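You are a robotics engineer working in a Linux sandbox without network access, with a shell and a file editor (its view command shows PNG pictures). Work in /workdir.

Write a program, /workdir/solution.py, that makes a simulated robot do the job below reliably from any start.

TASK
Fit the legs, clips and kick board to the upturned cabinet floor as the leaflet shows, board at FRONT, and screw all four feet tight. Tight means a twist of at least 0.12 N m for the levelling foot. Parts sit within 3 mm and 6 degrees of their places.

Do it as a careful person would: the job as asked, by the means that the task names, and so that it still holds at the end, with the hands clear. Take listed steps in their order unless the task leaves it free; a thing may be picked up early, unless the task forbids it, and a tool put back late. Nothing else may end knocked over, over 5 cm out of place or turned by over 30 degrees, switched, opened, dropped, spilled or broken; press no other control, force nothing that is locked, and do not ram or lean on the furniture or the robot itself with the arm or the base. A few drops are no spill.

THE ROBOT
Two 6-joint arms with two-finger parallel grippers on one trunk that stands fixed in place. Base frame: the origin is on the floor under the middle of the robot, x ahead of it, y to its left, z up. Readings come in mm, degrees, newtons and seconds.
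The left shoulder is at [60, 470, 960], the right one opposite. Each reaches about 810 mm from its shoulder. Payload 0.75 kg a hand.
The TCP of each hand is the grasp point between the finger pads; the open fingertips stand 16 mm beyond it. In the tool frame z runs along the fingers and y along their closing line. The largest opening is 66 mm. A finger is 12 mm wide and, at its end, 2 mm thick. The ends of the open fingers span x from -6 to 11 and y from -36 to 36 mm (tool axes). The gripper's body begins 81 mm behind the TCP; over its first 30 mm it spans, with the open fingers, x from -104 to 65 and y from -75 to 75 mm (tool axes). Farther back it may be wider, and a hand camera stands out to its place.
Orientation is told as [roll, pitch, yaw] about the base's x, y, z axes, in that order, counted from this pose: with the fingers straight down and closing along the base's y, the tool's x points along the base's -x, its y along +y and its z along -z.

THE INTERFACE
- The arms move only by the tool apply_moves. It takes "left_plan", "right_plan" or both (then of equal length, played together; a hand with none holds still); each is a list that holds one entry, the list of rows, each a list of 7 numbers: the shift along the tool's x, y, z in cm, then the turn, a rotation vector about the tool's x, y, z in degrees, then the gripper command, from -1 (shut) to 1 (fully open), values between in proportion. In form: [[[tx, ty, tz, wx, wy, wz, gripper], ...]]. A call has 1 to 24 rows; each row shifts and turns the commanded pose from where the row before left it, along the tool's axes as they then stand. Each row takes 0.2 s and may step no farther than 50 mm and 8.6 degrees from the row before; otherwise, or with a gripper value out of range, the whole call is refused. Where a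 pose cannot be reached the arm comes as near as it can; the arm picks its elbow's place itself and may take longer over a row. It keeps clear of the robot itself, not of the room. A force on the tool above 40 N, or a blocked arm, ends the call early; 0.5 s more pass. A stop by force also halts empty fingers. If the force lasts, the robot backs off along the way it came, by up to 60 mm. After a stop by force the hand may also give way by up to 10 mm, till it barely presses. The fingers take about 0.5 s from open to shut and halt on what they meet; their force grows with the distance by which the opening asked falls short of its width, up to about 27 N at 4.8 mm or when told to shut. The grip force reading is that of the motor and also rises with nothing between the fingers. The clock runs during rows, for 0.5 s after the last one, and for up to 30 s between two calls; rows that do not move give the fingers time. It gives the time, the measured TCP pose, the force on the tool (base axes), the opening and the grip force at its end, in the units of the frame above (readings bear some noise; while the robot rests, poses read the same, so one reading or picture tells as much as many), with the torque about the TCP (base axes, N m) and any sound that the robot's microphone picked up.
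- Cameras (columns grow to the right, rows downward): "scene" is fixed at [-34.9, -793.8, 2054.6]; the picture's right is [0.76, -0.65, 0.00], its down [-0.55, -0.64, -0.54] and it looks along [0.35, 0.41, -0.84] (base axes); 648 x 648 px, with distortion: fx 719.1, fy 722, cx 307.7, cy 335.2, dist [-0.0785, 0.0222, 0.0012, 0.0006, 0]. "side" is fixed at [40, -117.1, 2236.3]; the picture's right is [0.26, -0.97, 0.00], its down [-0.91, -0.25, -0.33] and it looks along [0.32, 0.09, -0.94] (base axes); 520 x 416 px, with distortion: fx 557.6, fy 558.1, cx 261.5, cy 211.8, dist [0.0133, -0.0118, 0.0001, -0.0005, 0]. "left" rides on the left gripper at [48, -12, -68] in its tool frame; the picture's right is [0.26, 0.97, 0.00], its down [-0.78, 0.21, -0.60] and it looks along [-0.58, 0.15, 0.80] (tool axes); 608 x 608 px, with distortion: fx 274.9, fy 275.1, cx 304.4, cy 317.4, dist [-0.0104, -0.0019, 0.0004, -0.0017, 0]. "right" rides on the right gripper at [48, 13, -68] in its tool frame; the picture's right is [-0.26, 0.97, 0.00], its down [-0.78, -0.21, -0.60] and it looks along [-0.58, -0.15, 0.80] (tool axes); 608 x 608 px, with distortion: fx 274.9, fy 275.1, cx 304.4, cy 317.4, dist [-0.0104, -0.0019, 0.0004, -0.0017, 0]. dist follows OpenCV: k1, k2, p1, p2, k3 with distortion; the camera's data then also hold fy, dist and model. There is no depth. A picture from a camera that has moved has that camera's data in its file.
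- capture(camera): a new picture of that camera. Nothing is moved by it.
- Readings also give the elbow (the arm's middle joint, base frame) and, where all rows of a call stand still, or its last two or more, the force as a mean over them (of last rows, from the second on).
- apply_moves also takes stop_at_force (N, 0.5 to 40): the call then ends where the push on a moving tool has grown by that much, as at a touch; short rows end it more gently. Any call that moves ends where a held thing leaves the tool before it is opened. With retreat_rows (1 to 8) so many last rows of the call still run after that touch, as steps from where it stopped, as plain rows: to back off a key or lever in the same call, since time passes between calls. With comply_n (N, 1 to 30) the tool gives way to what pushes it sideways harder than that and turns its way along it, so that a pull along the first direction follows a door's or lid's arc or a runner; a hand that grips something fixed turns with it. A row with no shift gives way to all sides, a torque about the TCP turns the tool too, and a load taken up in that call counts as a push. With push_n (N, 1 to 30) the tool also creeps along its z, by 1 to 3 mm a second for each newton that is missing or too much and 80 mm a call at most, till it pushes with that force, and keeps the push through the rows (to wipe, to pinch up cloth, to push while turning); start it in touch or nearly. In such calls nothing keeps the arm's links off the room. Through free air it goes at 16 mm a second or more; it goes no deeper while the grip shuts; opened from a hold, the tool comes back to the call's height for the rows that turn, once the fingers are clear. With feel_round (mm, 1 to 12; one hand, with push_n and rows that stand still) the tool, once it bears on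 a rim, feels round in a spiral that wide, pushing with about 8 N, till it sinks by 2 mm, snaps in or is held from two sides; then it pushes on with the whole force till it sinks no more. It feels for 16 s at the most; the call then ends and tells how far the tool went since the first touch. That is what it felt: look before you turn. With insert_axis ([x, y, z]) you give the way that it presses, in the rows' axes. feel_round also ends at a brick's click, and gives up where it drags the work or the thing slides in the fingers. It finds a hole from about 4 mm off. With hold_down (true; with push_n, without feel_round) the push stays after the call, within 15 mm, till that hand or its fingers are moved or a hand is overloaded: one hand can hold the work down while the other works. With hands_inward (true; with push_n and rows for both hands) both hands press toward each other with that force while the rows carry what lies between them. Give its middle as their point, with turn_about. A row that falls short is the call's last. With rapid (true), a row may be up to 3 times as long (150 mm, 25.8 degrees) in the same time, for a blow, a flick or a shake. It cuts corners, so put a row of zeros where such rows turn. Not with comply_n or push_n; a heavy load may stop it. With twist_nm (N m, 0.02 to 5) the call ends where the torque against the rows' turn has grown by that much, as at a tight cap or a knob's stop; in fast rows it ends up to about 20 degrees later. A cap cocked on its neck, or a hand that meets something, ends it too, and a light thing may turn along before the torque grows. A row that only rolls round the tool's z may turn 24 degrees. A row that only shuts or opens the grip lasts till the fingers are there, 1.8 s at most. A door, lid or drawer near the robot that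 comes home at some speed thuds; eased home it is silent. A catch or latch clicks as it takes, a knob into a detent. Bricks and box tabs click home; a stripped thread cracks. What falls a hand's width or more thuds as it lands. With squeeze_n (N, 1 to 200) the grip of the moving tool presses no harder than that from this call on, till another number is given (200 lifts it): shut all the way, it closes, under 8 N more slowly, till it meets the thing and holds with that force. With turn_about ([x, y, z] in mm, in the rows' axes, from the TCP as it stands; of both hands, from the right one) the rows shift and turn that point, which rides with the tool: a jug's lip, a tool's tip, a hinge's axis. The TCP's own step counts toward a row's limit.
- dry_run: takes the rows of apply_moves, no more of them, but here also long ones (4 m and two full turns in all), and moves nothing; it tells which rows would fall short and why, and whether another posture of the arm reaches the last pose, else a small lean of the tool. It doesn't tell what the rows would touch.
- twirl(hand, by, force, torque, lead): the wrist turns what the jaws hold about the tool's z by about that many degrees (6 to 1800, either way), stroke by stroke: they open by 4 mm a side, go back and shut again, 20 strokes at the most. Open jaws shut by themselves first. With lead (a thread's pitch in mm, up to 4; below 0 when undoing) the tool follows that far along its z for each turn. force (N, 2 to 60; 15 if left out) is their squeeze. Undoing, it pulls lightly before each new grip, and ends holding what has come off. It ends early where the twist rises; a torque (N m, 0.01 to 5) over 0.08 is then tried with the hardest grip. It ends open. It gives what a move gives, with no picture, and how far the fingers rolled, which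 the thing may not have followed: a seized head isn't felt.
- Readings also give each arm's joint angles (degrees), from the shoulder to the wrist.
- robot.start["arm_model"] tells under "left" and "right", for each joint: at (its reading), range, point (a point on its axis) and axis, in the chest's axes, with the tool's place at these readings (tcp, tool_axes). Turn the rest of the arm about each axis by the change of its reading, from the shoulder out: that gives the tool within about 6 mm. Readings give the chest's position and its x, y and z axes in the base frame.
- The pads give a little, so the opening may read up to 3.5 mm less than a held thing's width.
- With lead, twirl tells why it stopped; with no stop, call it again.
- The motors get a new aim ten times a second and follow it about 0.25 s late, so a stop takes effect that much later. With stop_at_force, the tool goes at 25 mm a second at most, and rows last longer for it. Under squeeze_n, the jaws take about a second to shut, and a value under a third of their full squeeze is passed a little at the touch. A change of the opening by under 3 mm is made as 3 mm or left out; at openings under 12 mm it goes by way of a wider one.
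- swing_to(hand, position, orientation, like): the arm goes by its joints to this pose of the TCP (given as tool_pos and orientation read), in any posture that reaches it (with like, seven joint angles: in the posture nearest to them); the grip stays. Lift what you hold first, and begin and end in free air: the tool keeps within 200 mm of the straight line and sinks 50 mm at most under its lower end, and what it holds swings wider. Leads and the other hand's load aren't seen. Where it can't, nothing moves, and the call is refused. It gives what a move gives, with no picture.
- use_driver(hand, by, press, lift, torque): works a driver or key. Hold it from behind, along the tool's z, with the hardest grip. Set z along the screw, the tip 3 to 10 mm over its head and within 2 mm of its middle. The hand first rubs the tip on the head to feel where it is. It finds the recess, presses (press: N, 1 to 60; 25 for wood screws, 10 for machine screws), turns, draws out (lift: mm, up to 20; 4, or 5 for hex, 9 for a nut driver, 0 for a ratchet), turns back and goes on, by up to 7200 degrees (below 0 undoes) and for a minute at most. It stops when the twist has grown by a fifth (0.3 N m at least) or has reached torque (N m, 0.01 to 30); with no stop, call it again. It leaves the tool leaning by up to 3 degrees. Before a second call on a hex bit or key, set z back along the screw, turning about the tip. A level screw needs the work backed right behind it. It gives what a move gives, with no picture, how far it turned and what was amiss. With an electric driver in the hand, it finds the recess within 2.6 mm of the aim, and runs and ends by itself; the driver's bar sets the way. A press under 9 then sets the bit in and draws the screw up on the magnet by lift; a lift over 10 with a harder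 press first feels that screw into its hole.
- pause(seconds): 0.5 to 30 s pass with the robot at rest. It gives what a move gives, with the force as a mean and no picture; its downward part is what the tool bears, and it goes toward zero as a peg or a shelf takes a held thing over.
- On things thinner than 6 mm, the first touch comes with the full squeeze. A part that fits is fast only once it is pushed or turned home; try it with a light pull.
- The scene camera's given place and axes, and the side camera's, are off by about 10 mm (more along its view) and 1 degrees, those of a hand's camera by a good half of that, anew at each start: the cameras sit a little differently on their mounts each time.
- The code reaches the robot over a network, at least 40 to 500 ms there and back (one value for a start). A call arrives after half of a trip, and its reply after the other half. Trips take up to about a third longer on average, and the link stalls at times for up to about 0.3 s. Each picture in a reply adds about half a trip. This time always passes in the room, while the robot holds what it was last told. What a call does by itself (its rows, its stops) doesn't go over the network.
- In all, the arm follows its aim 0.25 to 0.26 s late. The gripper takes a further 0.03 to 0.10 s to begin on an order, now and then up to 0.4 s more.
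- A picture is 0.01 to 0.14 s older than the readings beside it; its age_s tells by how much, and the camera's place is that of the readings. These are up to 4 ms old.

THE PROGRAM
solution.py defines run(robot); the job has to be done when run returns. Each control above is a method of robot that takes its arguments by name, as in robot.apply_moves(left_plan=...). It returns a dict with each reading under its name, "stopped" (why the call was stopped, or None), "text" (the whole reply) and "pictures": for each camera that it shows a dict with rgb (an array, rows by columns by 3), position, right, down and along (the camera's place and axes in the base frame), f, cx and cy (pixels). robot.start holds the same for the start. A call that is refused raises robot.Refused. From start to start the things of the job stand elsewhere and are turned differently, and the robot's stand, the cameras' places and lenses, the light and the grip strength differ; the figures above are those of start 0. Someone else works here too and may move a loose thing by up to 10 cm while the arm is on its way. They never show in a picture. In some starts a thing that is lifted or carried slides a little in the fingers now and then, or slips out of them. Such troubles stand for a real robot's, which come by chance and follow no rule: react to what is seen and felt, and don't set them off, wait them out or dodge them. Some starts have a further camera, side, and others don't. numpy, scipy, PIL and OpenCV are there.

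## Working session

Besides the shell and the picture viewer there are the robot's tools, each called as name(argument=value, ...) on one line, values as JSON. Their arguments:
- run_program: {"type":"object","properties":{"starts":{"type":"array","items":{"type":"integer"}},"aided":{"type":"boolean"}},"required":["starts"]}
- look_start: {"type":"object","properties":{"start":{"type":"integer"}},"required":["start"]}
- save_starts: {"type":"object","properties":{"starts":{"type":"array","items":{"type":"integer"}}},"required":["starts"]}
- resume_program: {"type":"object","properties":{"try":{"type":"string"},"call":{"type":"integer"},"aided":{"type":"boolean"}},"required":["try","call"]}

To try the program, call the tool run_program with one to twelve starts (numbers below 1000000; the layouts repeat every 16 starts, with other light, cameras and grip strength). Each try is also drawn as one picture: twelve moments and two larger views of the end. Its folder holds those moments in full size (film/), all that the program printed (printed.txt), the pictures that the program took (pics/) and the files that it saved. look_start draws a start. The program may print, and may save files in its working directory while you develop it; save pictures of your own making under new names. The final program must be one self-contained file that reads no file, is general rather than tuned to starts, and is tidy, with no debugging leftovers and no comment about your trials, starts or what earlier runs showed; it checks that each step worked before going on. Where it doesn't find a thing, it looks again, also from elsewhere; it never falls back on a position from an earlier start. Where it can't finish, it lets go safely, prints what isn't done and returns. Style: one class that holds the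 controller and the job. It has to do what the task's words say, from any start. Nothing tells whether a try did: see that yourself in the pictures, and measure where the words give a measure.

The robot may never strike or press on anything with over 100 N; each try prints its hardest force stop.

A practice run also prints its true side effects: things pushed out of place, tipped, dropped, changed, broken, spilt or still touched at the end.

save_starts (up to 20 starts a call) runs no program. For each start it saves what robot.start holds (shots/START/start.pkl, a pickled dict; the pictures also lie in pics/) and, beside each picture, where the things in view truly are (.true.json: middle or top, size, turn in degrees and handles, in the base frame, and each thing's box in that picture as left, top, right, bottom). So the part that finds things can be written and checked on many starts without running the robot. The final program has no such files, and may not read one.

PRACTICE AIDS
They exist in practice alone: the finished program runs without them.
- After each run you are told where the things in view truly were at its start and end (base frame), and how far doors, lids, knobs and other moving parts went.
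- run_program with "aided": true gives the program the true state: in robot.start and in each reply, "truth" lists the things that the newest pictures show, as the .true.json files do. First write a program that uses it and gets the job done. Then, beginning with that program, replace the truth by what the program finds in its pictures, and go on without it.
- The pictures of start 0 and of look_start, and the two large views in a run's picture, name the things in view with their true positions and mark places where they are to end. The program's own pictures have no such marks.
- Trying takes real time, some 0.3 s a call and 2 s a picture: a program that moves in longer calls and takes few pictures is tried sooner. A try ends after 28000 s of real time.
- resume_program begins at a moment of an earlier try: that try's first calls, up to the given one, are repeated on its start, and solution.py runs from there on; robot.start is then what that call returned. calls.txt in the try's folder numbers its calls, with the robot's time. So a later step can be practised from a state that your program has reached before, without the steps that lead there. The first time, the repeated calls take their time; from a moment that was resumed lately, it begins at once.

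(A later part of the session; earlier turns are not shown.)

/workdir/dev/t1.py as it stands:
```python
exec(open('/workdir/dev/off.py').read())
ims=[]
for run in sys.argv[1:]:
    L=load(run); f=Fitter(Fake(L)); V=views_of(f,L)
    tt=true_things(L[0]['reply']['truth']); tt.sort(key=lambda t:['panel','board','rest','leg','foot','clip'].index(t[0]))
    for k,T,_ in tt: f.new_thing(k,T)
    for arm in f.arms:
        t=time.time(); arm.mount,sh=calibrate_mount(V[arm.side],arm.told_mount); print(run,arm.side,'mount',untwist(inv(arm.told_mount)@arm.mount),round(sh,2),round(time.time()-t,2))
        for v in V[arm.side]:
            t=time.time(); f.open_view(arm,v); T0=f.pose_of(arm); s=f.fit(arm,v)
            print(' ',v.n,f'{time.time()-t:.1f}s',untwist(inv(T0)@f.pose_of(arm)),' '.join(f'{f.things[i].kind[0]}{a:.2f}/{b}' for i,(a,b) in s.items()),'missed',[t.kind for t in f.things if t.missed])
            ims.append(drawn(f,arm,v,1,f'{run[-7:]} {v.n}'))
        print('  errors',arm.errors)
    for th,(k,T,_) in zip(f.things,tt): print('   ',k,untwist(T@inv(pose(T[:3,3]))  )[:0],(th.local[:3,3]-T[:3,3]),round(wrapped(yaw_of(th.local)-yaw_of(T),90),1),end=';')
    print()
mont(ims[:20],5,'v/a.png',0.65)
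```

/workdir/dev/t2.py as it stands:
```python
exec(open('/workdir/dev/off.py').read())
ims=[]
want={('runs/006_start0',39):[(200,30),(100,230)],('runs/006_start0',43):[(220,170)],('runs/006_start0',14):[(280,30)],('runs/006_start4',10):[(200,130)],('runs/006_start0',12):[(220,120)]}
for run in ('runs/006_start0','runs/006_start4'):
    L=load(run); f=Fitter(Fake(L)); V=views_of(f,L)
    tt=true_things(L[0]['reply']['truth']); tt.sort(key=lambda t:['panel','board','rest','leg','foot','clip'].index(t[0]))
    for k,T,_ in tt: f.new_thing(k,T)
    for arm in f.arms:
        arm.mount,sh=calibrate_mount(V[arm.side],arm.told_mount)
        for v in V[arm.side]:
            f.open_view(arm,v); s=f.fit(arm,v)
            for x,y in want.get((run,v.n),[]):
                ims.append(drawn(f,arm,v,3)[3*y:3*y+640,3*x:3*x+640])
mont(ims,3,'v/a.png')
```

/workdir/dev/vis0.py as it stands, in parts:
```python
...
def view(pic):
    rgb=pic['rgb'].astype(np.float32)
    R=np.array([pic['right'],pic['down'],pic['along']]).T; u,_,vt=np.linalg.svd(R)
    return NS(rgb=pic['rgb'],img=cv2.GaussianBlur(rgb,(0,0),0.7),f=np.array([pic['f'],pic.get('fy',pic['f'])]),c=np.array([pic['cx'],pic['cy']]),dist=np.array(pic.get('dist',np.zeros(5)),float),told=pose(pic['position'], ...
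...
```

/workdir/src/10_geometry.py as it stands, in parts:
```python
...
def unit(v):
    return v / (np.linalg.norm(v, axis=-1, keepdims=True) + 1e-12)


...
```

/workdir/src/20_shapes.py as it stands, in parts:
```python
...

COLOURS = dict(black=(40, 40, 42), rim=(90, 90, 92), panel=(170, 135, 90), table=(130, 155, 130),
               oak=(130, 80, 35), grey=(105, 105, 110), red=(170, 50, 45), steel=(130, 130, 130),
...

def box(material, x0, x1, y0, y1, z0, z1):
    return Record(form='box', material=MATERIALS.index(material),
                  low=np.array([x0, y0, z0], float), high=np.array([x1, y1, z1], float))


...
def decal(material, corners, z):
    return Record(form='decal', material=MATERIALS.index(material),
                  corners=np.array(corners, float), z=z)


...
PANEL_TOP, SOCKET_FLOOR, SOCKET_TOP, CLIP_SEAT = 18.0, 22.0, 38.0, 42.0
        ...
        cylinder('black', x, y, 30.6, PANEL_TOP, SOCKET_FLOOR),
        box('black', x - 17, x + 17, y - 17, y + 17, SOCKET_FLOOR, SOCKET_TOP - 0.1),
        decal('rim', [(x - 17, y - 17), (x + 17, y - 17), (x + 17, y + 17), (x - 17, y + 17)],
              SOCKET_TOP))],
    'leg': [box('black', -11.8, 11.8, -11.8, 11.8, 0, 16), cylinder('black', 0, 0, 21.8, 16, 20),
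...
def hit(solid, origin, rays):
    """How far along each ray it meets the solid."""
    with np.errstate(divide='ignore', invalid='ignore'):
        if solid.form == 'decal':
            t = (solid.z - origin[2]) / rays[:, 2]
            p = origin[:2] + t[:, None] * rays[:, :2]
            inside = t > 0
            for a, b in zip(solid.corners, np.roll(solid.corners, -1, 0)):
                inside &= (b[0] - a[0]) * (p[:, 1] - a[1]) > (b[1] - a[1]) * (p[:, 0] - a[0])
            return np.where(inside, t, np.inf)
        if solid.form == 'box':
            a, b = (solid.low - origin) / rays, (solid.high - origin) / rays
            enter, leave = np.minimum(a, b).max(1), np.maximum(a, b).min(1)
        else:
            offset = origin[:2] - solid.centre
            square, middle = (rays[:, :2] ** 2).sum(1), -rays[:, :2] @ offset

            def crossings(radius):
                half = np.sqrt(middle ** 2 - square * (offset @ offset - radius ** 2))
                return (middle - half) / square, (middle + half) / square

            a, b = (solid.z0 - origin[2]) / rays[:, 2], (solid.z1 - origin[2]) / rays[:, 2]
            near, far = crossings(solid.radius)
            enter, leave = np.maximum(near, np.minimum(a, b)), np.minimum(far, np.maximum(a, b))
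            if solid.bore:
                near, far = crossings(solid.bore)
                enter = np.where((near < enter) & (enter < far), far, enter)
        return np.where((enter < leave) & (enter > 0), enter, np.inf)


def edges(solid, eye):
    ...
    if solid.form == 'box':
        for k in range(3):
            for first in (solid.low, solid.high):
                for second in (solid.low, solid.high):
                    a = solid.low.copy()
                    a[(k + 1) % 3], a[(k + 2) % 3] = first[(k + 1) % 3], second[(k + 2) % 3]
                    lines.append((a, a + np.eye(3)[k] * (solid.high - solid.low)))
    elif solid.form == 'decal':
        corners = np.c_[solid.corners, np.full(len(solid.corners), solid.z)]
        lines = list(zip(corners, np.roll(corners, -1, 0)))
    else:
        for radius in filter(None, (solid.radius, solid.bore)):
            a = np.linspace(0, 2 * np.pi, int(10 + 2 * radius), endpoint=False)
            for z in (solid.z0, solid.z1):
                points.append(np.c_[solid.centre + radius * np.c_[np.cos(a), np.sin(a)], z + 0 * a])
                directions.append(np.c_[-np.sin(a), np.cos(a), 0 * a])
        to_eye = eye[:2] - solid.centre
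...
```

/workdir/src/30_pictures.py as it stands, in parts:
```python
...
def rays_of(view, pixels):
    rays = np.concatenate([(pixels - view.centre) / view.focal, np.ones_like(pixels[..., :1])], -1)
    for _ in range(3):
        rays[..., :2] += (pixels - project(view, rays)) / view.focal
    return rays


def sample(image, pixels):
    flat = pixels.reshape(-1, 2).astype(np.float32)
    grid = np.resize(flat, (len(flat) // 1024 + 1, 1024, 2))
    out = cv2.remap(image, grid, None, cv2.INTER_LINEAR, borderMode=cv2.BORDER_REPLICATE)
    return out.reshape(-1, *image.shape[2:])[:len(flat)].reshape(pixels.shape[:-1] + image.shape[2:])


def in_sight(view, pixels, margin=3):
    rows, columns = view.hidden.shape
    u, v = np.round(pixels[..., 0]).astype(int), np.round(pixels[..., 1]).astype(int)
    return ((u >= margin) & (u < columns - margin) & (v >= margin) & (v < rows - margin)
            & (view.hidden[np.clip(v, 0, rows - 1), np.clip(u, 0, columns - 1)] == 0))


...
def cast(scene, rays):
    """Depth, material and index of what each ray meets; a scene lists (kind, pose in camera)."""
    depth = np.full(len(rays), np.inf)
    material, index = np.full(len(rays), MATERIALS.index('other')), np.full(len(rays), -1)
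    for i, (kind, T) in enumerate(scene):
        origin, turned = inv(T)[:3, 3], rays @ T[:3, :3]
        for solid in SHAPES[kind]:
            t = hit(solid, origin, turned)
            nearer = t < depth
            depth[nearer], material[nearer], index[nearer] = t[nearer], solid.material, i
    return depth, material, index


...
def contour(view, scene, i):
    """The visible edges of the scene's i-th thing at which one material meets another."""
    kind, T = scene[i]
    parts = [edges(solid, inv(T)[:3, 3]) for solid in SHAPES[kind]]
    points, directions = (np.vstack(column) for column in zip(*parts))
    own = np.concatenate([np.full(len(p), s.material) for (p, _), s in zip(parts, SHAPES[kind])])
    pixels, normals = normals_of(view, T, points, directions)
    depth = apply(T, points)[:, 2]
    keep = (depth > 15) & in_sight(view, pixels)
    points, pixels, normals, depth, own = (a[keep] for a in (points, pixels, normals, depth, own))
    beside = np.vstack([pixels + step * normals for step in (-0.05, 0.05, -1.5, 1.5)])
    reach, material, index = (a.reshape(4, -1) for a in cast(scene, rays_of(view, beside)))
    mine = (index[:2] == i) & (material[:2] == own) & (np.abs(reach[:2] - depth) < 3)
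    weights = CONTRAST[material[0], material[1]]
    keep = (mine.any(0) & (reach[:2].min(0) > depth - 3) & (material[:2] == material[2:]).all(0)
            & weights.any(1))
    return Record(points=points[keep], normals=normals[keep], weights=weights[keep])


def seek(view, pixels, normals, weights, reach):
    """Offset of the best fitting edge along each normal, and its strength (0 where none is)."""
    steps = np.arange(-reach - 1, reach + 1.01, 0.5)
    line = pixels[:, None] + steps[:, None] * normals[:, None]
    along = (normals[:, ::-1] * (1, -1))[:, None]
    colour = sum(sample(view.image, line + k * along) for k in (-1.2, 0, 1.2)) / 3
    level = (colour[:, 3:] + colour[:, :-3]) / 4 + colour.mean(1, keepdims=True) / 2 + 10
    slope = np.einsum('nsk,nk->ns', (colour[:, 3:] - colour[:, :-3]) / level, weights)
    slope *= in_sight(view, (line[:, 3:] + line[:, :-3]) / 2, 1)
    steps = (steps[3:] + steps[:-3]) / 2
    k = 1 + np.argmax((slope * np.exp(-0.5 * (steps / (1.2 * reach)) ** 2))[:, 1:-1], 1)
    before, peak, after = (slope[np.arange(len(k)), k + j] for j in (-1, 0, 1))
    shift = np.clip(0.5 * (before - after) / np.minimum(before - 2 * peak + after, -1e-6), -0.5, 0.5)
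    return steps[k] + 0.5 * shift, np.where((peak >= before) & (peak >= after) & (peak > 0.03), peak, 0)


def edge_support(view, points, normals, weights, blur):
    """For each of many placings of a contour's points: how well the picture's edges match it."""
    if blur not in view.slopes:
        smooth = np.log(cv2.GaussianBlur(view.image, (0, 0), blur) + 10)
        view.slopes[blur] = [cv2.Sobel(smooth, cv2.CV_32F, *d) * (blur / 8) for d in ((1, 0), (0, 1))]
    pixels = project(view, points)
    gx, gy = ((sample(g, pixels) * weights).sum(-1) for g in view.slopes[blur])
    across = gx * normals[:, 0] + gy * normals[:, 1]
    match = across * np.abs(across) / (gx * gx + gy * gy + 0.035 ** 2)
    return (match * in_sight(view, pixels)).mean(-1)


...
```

View /workdir/v/a.png

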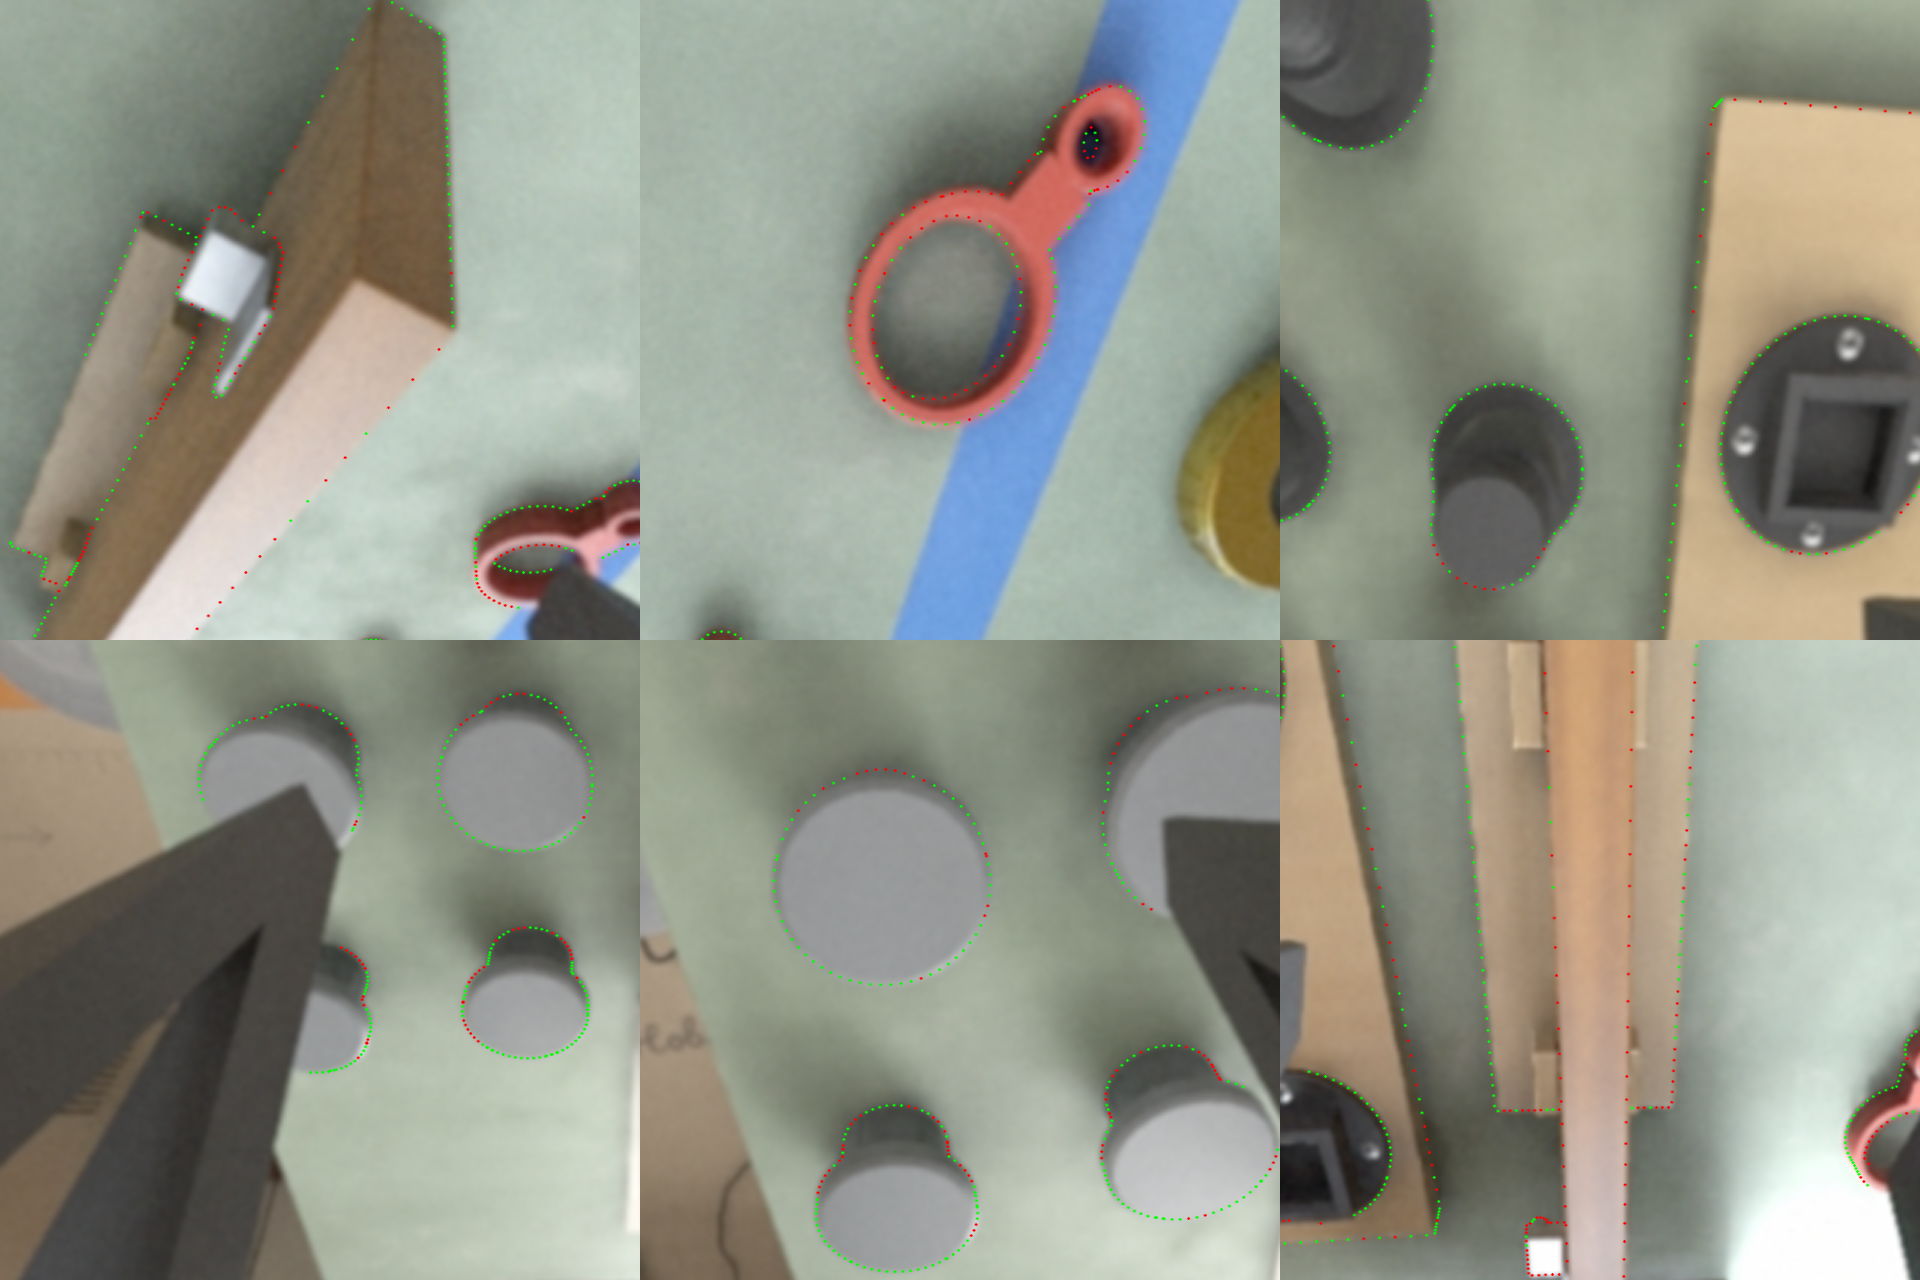

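```bash
cd /workdir && python3 - <<'E'
s=open('src/20_shapes.py').read()
a=s.index("COLOURS = dict("); b=s.index("def box(")
s=s[:a]+'''# Each material has a colour for its sides and one for its top, which catches more light.
COLOURS = dict(black=((35, 35, 37), (45, 45, 47)), rim=((35, 35, 37), (85, 85, 87)),
               panel=((90, 70, 42), (175, 140, 95)), table=((130, 155, 130), (130, 155, 130)),
               oak=((100, 62, 28), (175, 125, 85)), grey=((60, 62, 62), (125, 125, 130)),
               red=((90, 30, 25), (185, 70, 65)), steel=((70, 68, 62), (210, 210, 215)),
               blue=((50, 90, 170), (50, 90, 170)), other=((140, 140, 130), (140, 140, 130)))
MATERIALS = list(COLOURS)
FACES = np.log(np.reshape(list(COLOURS.values()), (-1, 3)))


def contrast(a, b):
    """Weights of red, green and blue that answer to a step from face a to face b."""
    step = FACES[b] - FACES[a]
    light, hue = step.mean(), step - step.mean()
    weights = np.zeros(3)
    if abs(light) > 0.55:
        weights += np.sign(light) / 5
    if np.linalg.norm(hue) > 0.12 and a // 2 != b // 2:
        weights += unit(hue) * (1.0 if weights.any() else 1.5)
    return weights


CONTRAST = np.array([[contrast(a, b) for b in range(len(FACES))] for a in range(len(FACES))])


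'''+s[b:]
s=s.replace('''    return Record(form='box', material=MATERIALS.index(material),
''','''    return Record(form='box', material=MATERIALS.index(material), z1=z1,
''').replace('''                  corners=np.array(corners, float), z=z)''','''                  corners=np.array(corners, float), z1=z)''').replace("solid.z -","solid.z1 -").replace("len(solid.corners), solid.z)","len(solid.corners), solid.z1)")
s=s.replace('''        box('black', x - 17, x + 17, y - 17, y + 17, SOCKET_FLOOR, SOCKET_TOP - 0.1),
        decal('rim', [(x - 17, y - 17), (x + 17, y - 17), (x + 17, y + 17), (x - 17, y + 17)],
              SOCKET_TOP))],''','''        box('rim', x - 17, x + 17, y - 17, y + 17, SOCKET_FLOOR, SOCKET_TOP))],''')
open('src/20_shapes.py','w').write(s)
s=open('src/30_pictures.py').read()
s=s.replace('''    """Depth, material and index of what each ray meets; a scene lists (kind, pose in camera)."""
    depth = np.full(len(rays), np.inf)
    material, index = np.full(len(rays), MATERIALS.index('other')), np.full(len(rays), -1)
''','''    """Depth, face and index of what each ray meets; a scene lists (kind, pose in the camera)."""
    depth = np.full(len(rays), np.inf)
    face, index = np.full(len(rays), 2 * MATERIALS.index('other')), np.full(len(rays), -1)
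''').replace('''            depth[nearer], material[nearer], index[nearer] = t[nearer], solid.material, i
    return depth, material, index''','''            on_top = origin[2] + t[nearer] * turned[nearer, 2] > solid.z1 - 1e-4
            depth[nearer], face[nearer], index[nearer] = t[nearer], 2 * solid.material + on_top, i
    return depth, face, index''')
s=s.replace('''at which one material meets another."""''','''at which the colour changes."""''')
s=s.replace('''    reach, material, index = (a.reshape(4, -1) for a in cast(scene, rays_of(view, beside)))
    mine = (index[:2] == i) & (material[:2] == own) & (np.abs(reach[:2] - depth) < 3)
    weights = CONTRAST[material[0], material[1]]
    keep = (mine.any(0) & (reach[:2].min(0) > depth - 3) & (material[:2] == material[2:]).all(0)
''','''    reach, face, index = (a.reshape(4, -1) for a in cast(scene, rays_of(view, beside)))
    mine = (index[:2] == i) & (face[:2] // 2 == own) & (np.abs(reach[:2] - depth) < 3)
    weights = CONTRAST[face[0], face[1]]
    keep = (mine.any(0) & (reach[:2].min(0) > depth - 3) & (face[:2] == face[2:]).all(0)
''').replace("(-0.05, 0.05, -1.5, 1.5)","(-0.05, 0.05, -2, 2)")
a=s.index("def seek("); b=s.index("def edge_support")
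s=s[:a]+'''def seek(view, pixels, normals, weights, reach):
    """Offset of the best fitting edge along each normal, and its strength (0 where none is)."""
    steps = np.arange(-reach - 2, reach + 2.01, 0.5)
    line = pixels[:, None] + steps[:, None] * normals[:, None]
    along = (normals[:, ::-1] * (1, -1))[:, None]
    colour = sum(sample(view.image, line + k * along) for k in (-1.2, 0, 1.2)) / 3
    level = np.log(colour + 10)
    expected = np.maximum(np.einsum('nsk,nk->ns', level[:, 6:] - level[:, :-6], weights), 0)
    sharpness = np.linalg.norm(colour[:, 4:-2] - colour[:, 2:-4], axis=2)
    score = np.sqrt(expected) * sharpness * in_sight(view, line[:, 3:-3], 1)
    steps = steps[3:-3]
    n = np.arange(len(pixels))
    k = 1 + np.argmax((score * np.exp(-0.5 * (steps / reach) ** 2))[:, 1:-1], 1)
    before, peak, after = (score[n, k + j] for j in (-1, 0, 1))
    shift = np.clip(0.5 * (before - after) / np.minimum(before - 2 * peak + after, -1e-6), -1, 1)
    return steps[k] + 0.5 * shift, np.where(peak > 0.9 * np.maximum(before, after), expected[n, k], 0)


'''+s[b:]
open('src/30_pictures.py','w').write(s)
E
python3 dev/t1.py runs/006_start0 runs/006_start4 runs/006_start10 runs/006_start12 | cut -c1-200; python3 dev/t2.py
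```

```text
runs/006_start0 left mount [-1.25 -6.22  0.58  0.35  0.17 -0.48] 0.89 0.38
  6 0.8s [ 0.57 -2.9  -2.1   1.62 -0.54 -0.7 ] p0.85/291 b0.80/290 r0.79/58 l0.98/53 l1.00/29 c0.85/184 c0.90/84 missed []
  8 0.7s [-0.64  0.38  0.31 -0.08  0.04 -0.1 ] p0.78/181 b0.70/115 c0.84/172 c0.85/135 missed ['rest']
  10 0.7s [-0.38 -0.58  1.23 -0.17  0.17 -0.06] p0.83/343 b0.76/187 c0.91/187 c0.97/103 missed ['rest']
  12 0.5s [-0.72 -1.32  0.35  0.04 -0.01  0.06] p0.92/177 b0.80/304 r0.47/53 c0.88/139 c0.85/104 missed []
  14 0.7s [-0.21  0.52  1.   -0.02  0.07 -0.01] b0.59/41 c0.82/176 c0.81/170 missed ['rest']
  errors [-0.86  0.72 -0.09  0.03 -0.01 -0.36 -0.98 -0.58 -0.57  0.17 -0.1  -0.11  0.04  0.24 -0.16  0.25  0.08 -0.15 -0.    0.18  0.51 -0.03  0.03 -0.03]
runs/006_start0 right mount [ 2.09  3.21  0.57 -0.05  0.08 -0.19] 0.91 0.37
  35 0.6s [-0.94  1.15 -3.88 -1.41 -0.73 -0.52] p0.91/407 b0.94/34 l1.00/43 l1.00/49 l0.91/34 l0.97/64 f0.94/49 f0.90/41 f0.99/76 missed []
  37 0.6s [ 0.58 -0.99  1.52  0.31 -0.15 -0.11] p0.83/229 l1.00/45 l1.00/46 l0.84/38 l1.00/46 f0.74/104 f0.84/103 f0.81/119 f0.88/122 missed []
  39 0.5s [-0.04  0.31  1.47  0.16  0.11 -0.03] p0.79/394 l1.00/25 l0.95/43 l1.00/50 f0.79/78 f0.89/56 f0.87/120 f0.85/59 missed []
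  41 0.6s [ 0.81  1.09 -0.51 -0.23  0.19  0.04] p0.83/312 l0.91/66 l0.97/70 l0.86/88 l0.95/81 f0.92/48 f0.82/67 f0.89/128 f0.91/129 missed []
  43 0.5s [-0.3  -1.37  1.42  0.06 -0.05 -0.06] p0.77/61 l0.89/46 l1.00/50 f0.79/52 f0.87/67 f0.88/75 f0.87/86 missed []
  errors [-1.34 -0.96  0.46 -0.23 -0.12 -0.08  0.62 -1.02 -0.68  0.11 -0.07 -0.06  0.55 -0.48 -0.51 -0.24  0.16 -0.16  0.13 -0.34  0.7   0.07 -0.05 -0.  ]
    panel [] [ 1.66 -1.1  -0.  ] 0.2;    board [] [ 1.04 -1.75  0.  ] -0.3;    rest [] [ 5.03  4.51 -0.  ] -7.4;    leg [] [ 1.72 -1.75  0.  ] -0.4;    leg [] [ 1.39 -1.53  0.  ] 1.4;    leg [] [ 2.18
runs/006_start4 left mount [-2.24  0.48  7.63  0.03  0.28 -0.42] 0.88 0.26
  6 0.7s [ 0.01  3.75  0.45 -2.01  0.68  1.46] p0.88/308 b0.81/258 r0.53/90 f0.93/135 c0.88/182 c0.92/52 missed []
  8 0.5s [-0.43 -0.11 -0.53  0.09  0.16 -0.09] p0.77/167 b0.77/177 r0.33/114 c0.94/148 c0.84/142 missed []
  10 0.5s [ 0.25 -0.46  0.18  0.07  0.09 -0.05] p0.75/295 b0.62/125 r0.80/138 c0.83/134 c0.86/114 missed []
  12 0.5s [ 0.15  0.61  0.74 -0.   -0.31  0.24] p0.90/221 b0.48/197 r0.81/129 c0.87/186 c0.81/107 missed []
  14 0.3s [ 0.64 -0.8   0.06 -0.17  0.23 -0.1 ] b1.00/33 r0.59/140 c0.90/173 missed []
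  errors [ 1.25 -0.89  0.12 -0.34  0.02  0.01  1.65  1.33  0.75  0.09 -0.09 -0.36 -0.26 -0.04 -0.14  0.07  0.07  0.19  0.1  -0.36  0.11 -0.1   0.13 -0.02]
runs/006_start4 right mount [ 1.52 -2.71  7.76 -0.23 -0.17 -0.27] 0.89 0.26
  35 0.7s [-1.04 -3.19  0.08  2.71  0.26  1.41] p0.87/425 l1.00/50 l1.00/54 l0.98/41 l1.00/67 f0.85/88 f0.72/64 f0.96/124 f0.91/35 missed []
  37 0.5s [-0.62  1.28  0.27  0.07 -0.01  0.18] p0.74/157 l1.00/44 l1.00/43 l1.00/22 l1.00/37 f0.75/67 f0.73/92 f0.75/131 f0.80/121 missed []
  39 0.5s [ 0.7   1.14 -0.23  0.07  0.14  0.1 ] p0.63/280 l1.00/33 l1.00/37 l1.00/46 l1.00/50 f0.82/66 f0.81/72 f0.82/126 f0.62/127 missed []
  41 0.5s [-0.13 -0.18 -0.55 -0.13 -0.06 -0.22] p0.83/219 l0.99/75 l0.87/86 l1.00/70 l0.97/101 f0.77/43 f0.93/57 f0.81/143 f0.80/142 missed []
  43 0.4s [-0.07  0.32  0.46 -0.04 -0.04  0.02] p0.81/47 l0.80/44 l1.00/50 f0.64/58 f0.86/63 f0.85/54 f0.76/84 missed []
  errors [ 1.37  0.25  0.3   0.73  0.13 -0.22 -2.07  1.04  1.84  0.1  -0.03  0.05 -0.68  0.51  0.06  0.4   0.13  0.45  0.04  0.2   0.25 -0.02 -0.04  0.02]
    panel [] [-2.73  0.05 -0.  ] 0.3;    board [] [-2.72 -0.58  0.  ] 0.3;    rest [] [-3.6   0.86 -0.  ] 0.5;    leg [] [-2.    0.34  0.  ] 0.8;    leg [] [-1.93  0.41 -0.  ] -0.8;    leg [] [-2.81 -
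runs/006_start10 left mount [ 2.75 -3.83 17.72  0.02  0.19  0.26] 0.41 0.27
  6 1.0s [-1.52 -2.29 -4.88  1.66 -0.77 -0.33] p0.88/550 b0.82/179 r0.37/92 l1.00/41 f0.72/54 f0.91/132 f0.85/68 c0.90/183 c0.86/185 missed []
  8 0.9s [-0.45 -0.01 -0.33 -0.06  0.25 -0.12] p0.82/327 b0.63/185 c0.89/176 c0.82/163 missed ['rest']
  10 0.8s [-0.03 -0.24  0.37 -0.01 -0.02 -0.05] p0.77/333 b0.81/170 c0.90/78 c0.91/181 missed ['rest']
  12 1.0s [ 2.82  0.72 -1.56  0.13  0.07  0.07] p0.86/400 b0.73/298 c0.87/191 c0.63/97 missed ['rest']
  14 0.6s [-0.13  0.55  0.1   0.04 -0.07 -0.04] p0.73/91 b0.84/105 c0.93/183 missed ['rest']
  errors [-0.15  0.44  1.9   0.24 -0.26  0.22 -1.24 -1.19 -0.14 -0.01 -0.03  0.39 -0.22  0.31 -1.63  0.04  0.09 -0.04  0.14  0.21  0.01  0.02 -0.05 -0.07]
runs/006_start10 right mount [-4.49  0.65 -3.09 -0.38 -0.18  0.3 ] 0.95 0.28
  35 0.7s [-4.26  0.68 -1.39  2.63 -2.03  2.  ] p0.89/347 l1.00/44 l1.00/49 l1.00/44 l1.00/37 f0.92/65 f0.76/55 f0.95/121 f0.85/52 missed []
  37 0.5s [-0.01 -1.02  0.14  0.16 -0.21 -0.21] p0.75/173 l1.00/27 l1.00/43 l1.00/52 l0.97/35 f0.79/103 f0.80/71 f0.83/121 missed []
  39 0.5s [ 0.26  0.23  0.28 -0.08  0.13  0.09] p0.70/219 l1.00/31 l1.00/58 l1.00/48 f0.79/72 f0.81/78 f0.89/125 f0.84/118 missed []
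  41 0.6s [ 0.39  1.37 -0.11 -0.54  0.   -0.4 ] p0.96/144 l0.90/61 l1.00/89 l0.97/59 l0.82/51 f0.69/61 f0.82/131 f0.70/140 f0.90/128 missed []
  43 0.5s [-0.1   0.07  1.21  0.13 -0.13 -0.1 ] l0.87/31 f0.80/84 f0.87/68 f0.96/52 missed []
  errors [-0.94  1.21  0.58  0.85  0.11 -0.14 -2.85 -0.95  2.12  0.1  -0.08 -0.18  0.1   0.45 -0.31  0.29 -0.18  0.53 -0.    0.04  0.71  0.08 -0.1  -0.08]
    panel [] [ 1.96 -0.47 -0.  ] 0.4;    board [] [ 1.75 -1.75  0.  ] 0.2;    rest [] [-7.25 11.78  0.  ] -6.3;    leg [] [ 1.66 -1.23  0.  ] 0.9;    leg [] [ 1.49 -1.1  -0.  ] -0.9;    leg [] [ 1.34 
runs/006_start12 left mount [ 3.34 -2.27  2.37  0.18  0.09 -0.22] 0.85 0.28
  6 0.7s [ 3.18  7.29  0.42  0.12  2.34 -2.12] p0.88/323 b0.83/258 r0.55/69 c0.79/173 missed []
  8 0.5s [-0.94 -3.49 -1.17  0.11  0.25 -1.45] p0.75/186 b0.80/142 r0.33/110 c0.83/121 c0.79/132 missed []
  10 0.5s [ 0.31 -0.94 -0.03  0.    0.09 -0.17] p0.79/341 b0.92/107 r0.79/141 c0.87/183 missed []
  12 0.5s [ 1.7   2.68  0.88 -0.34 -0.22 -0.18] p0.78/130 b0.54/183 r0.46/117 c0.74/187 c0.80/92 missed []
  14 0.4s [ 0.15 -0.45 -0.36 -0.12  0.2  -0.06] b0.96/25 r0.49/168 c0.80/66 c0.81/180 missed []
  errors [ 2.07 -0.58  0.44  0.62 -0.2   0.4  -1.04  1.95 -2.63  0.09 -0.03  0.15 -0.53  0.17 -0.26 -0.09  0.08 -0.65  0.08 -0.19 -0.14 -0.09  0.1   0.07]
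runs/006_start12 right mount [-0.04 -7.31 10.3   0.05 -0.77  1.5 ] 0.8 0.28
  35 0.8s [  4.52  -1.69 -14.83  -1.41  -0.06  -1.13] p0.89/393 b0.97/74 l1.00/44 l1.00/49 l0.38/45 l0.95/64 f0.47/88 f0.74/102 f0.40/99 missed []
  37 1.1s [-0.7  -0.71 -0.23 -0.04  0.02  0.11] p0.77/211 l1.00/41 l0.91/43 l1.00/48 f0.82/109 f0.87/105 f0.68/114 f0.82/118 missed ['leg']
  39 1.0s [ 0.06  0.3   1.68  0.07  0.07 -0.03] p0.75/395 l1.00/44 l1.00/49 f0.89/98 f0.74/76 f0.71/119 missed ['leg', 'foot']
  41 1.1s [ 7.41 -1.   -3.34 -0.26  0.43  0.08] p0.89/333 l0.87/67 l0.77/92 l0.81/97 f0.66/79 f0.82/77 f0.57/105 f0.87/120 missed ['leg']
  43 0.9s [-0.92  0.62  1.65 -0.    0.07  0.07] p0.77/120 l1.00/49 f0.79/52 f0.91/70 f0.41/46 f0.98/82 missed ['leg']
  errors [-0.69 -2.76  4.27 -0.16 -1.15  0.63  1.32 -0.82 -0.92  0.31 -0.1   0.95  0.96 -1.38 -4.67  0.16  0.56 -0.23 -0.53  0.23  0.82  0.01  0.01  0.03]
    panel [] [-1.54  2.01 -0.  ] 0.2;    board [] [-3.5   1.96  0.  ] 0.6;    rest [] [-3.33  2.39 -0.  ] 0.5;    leg [] [ 1.01 -0.    0.  ] -1.7;    leg [] [ 1.92  0.68 -0.  ] 0.6;    leg [] [-17.12 
```

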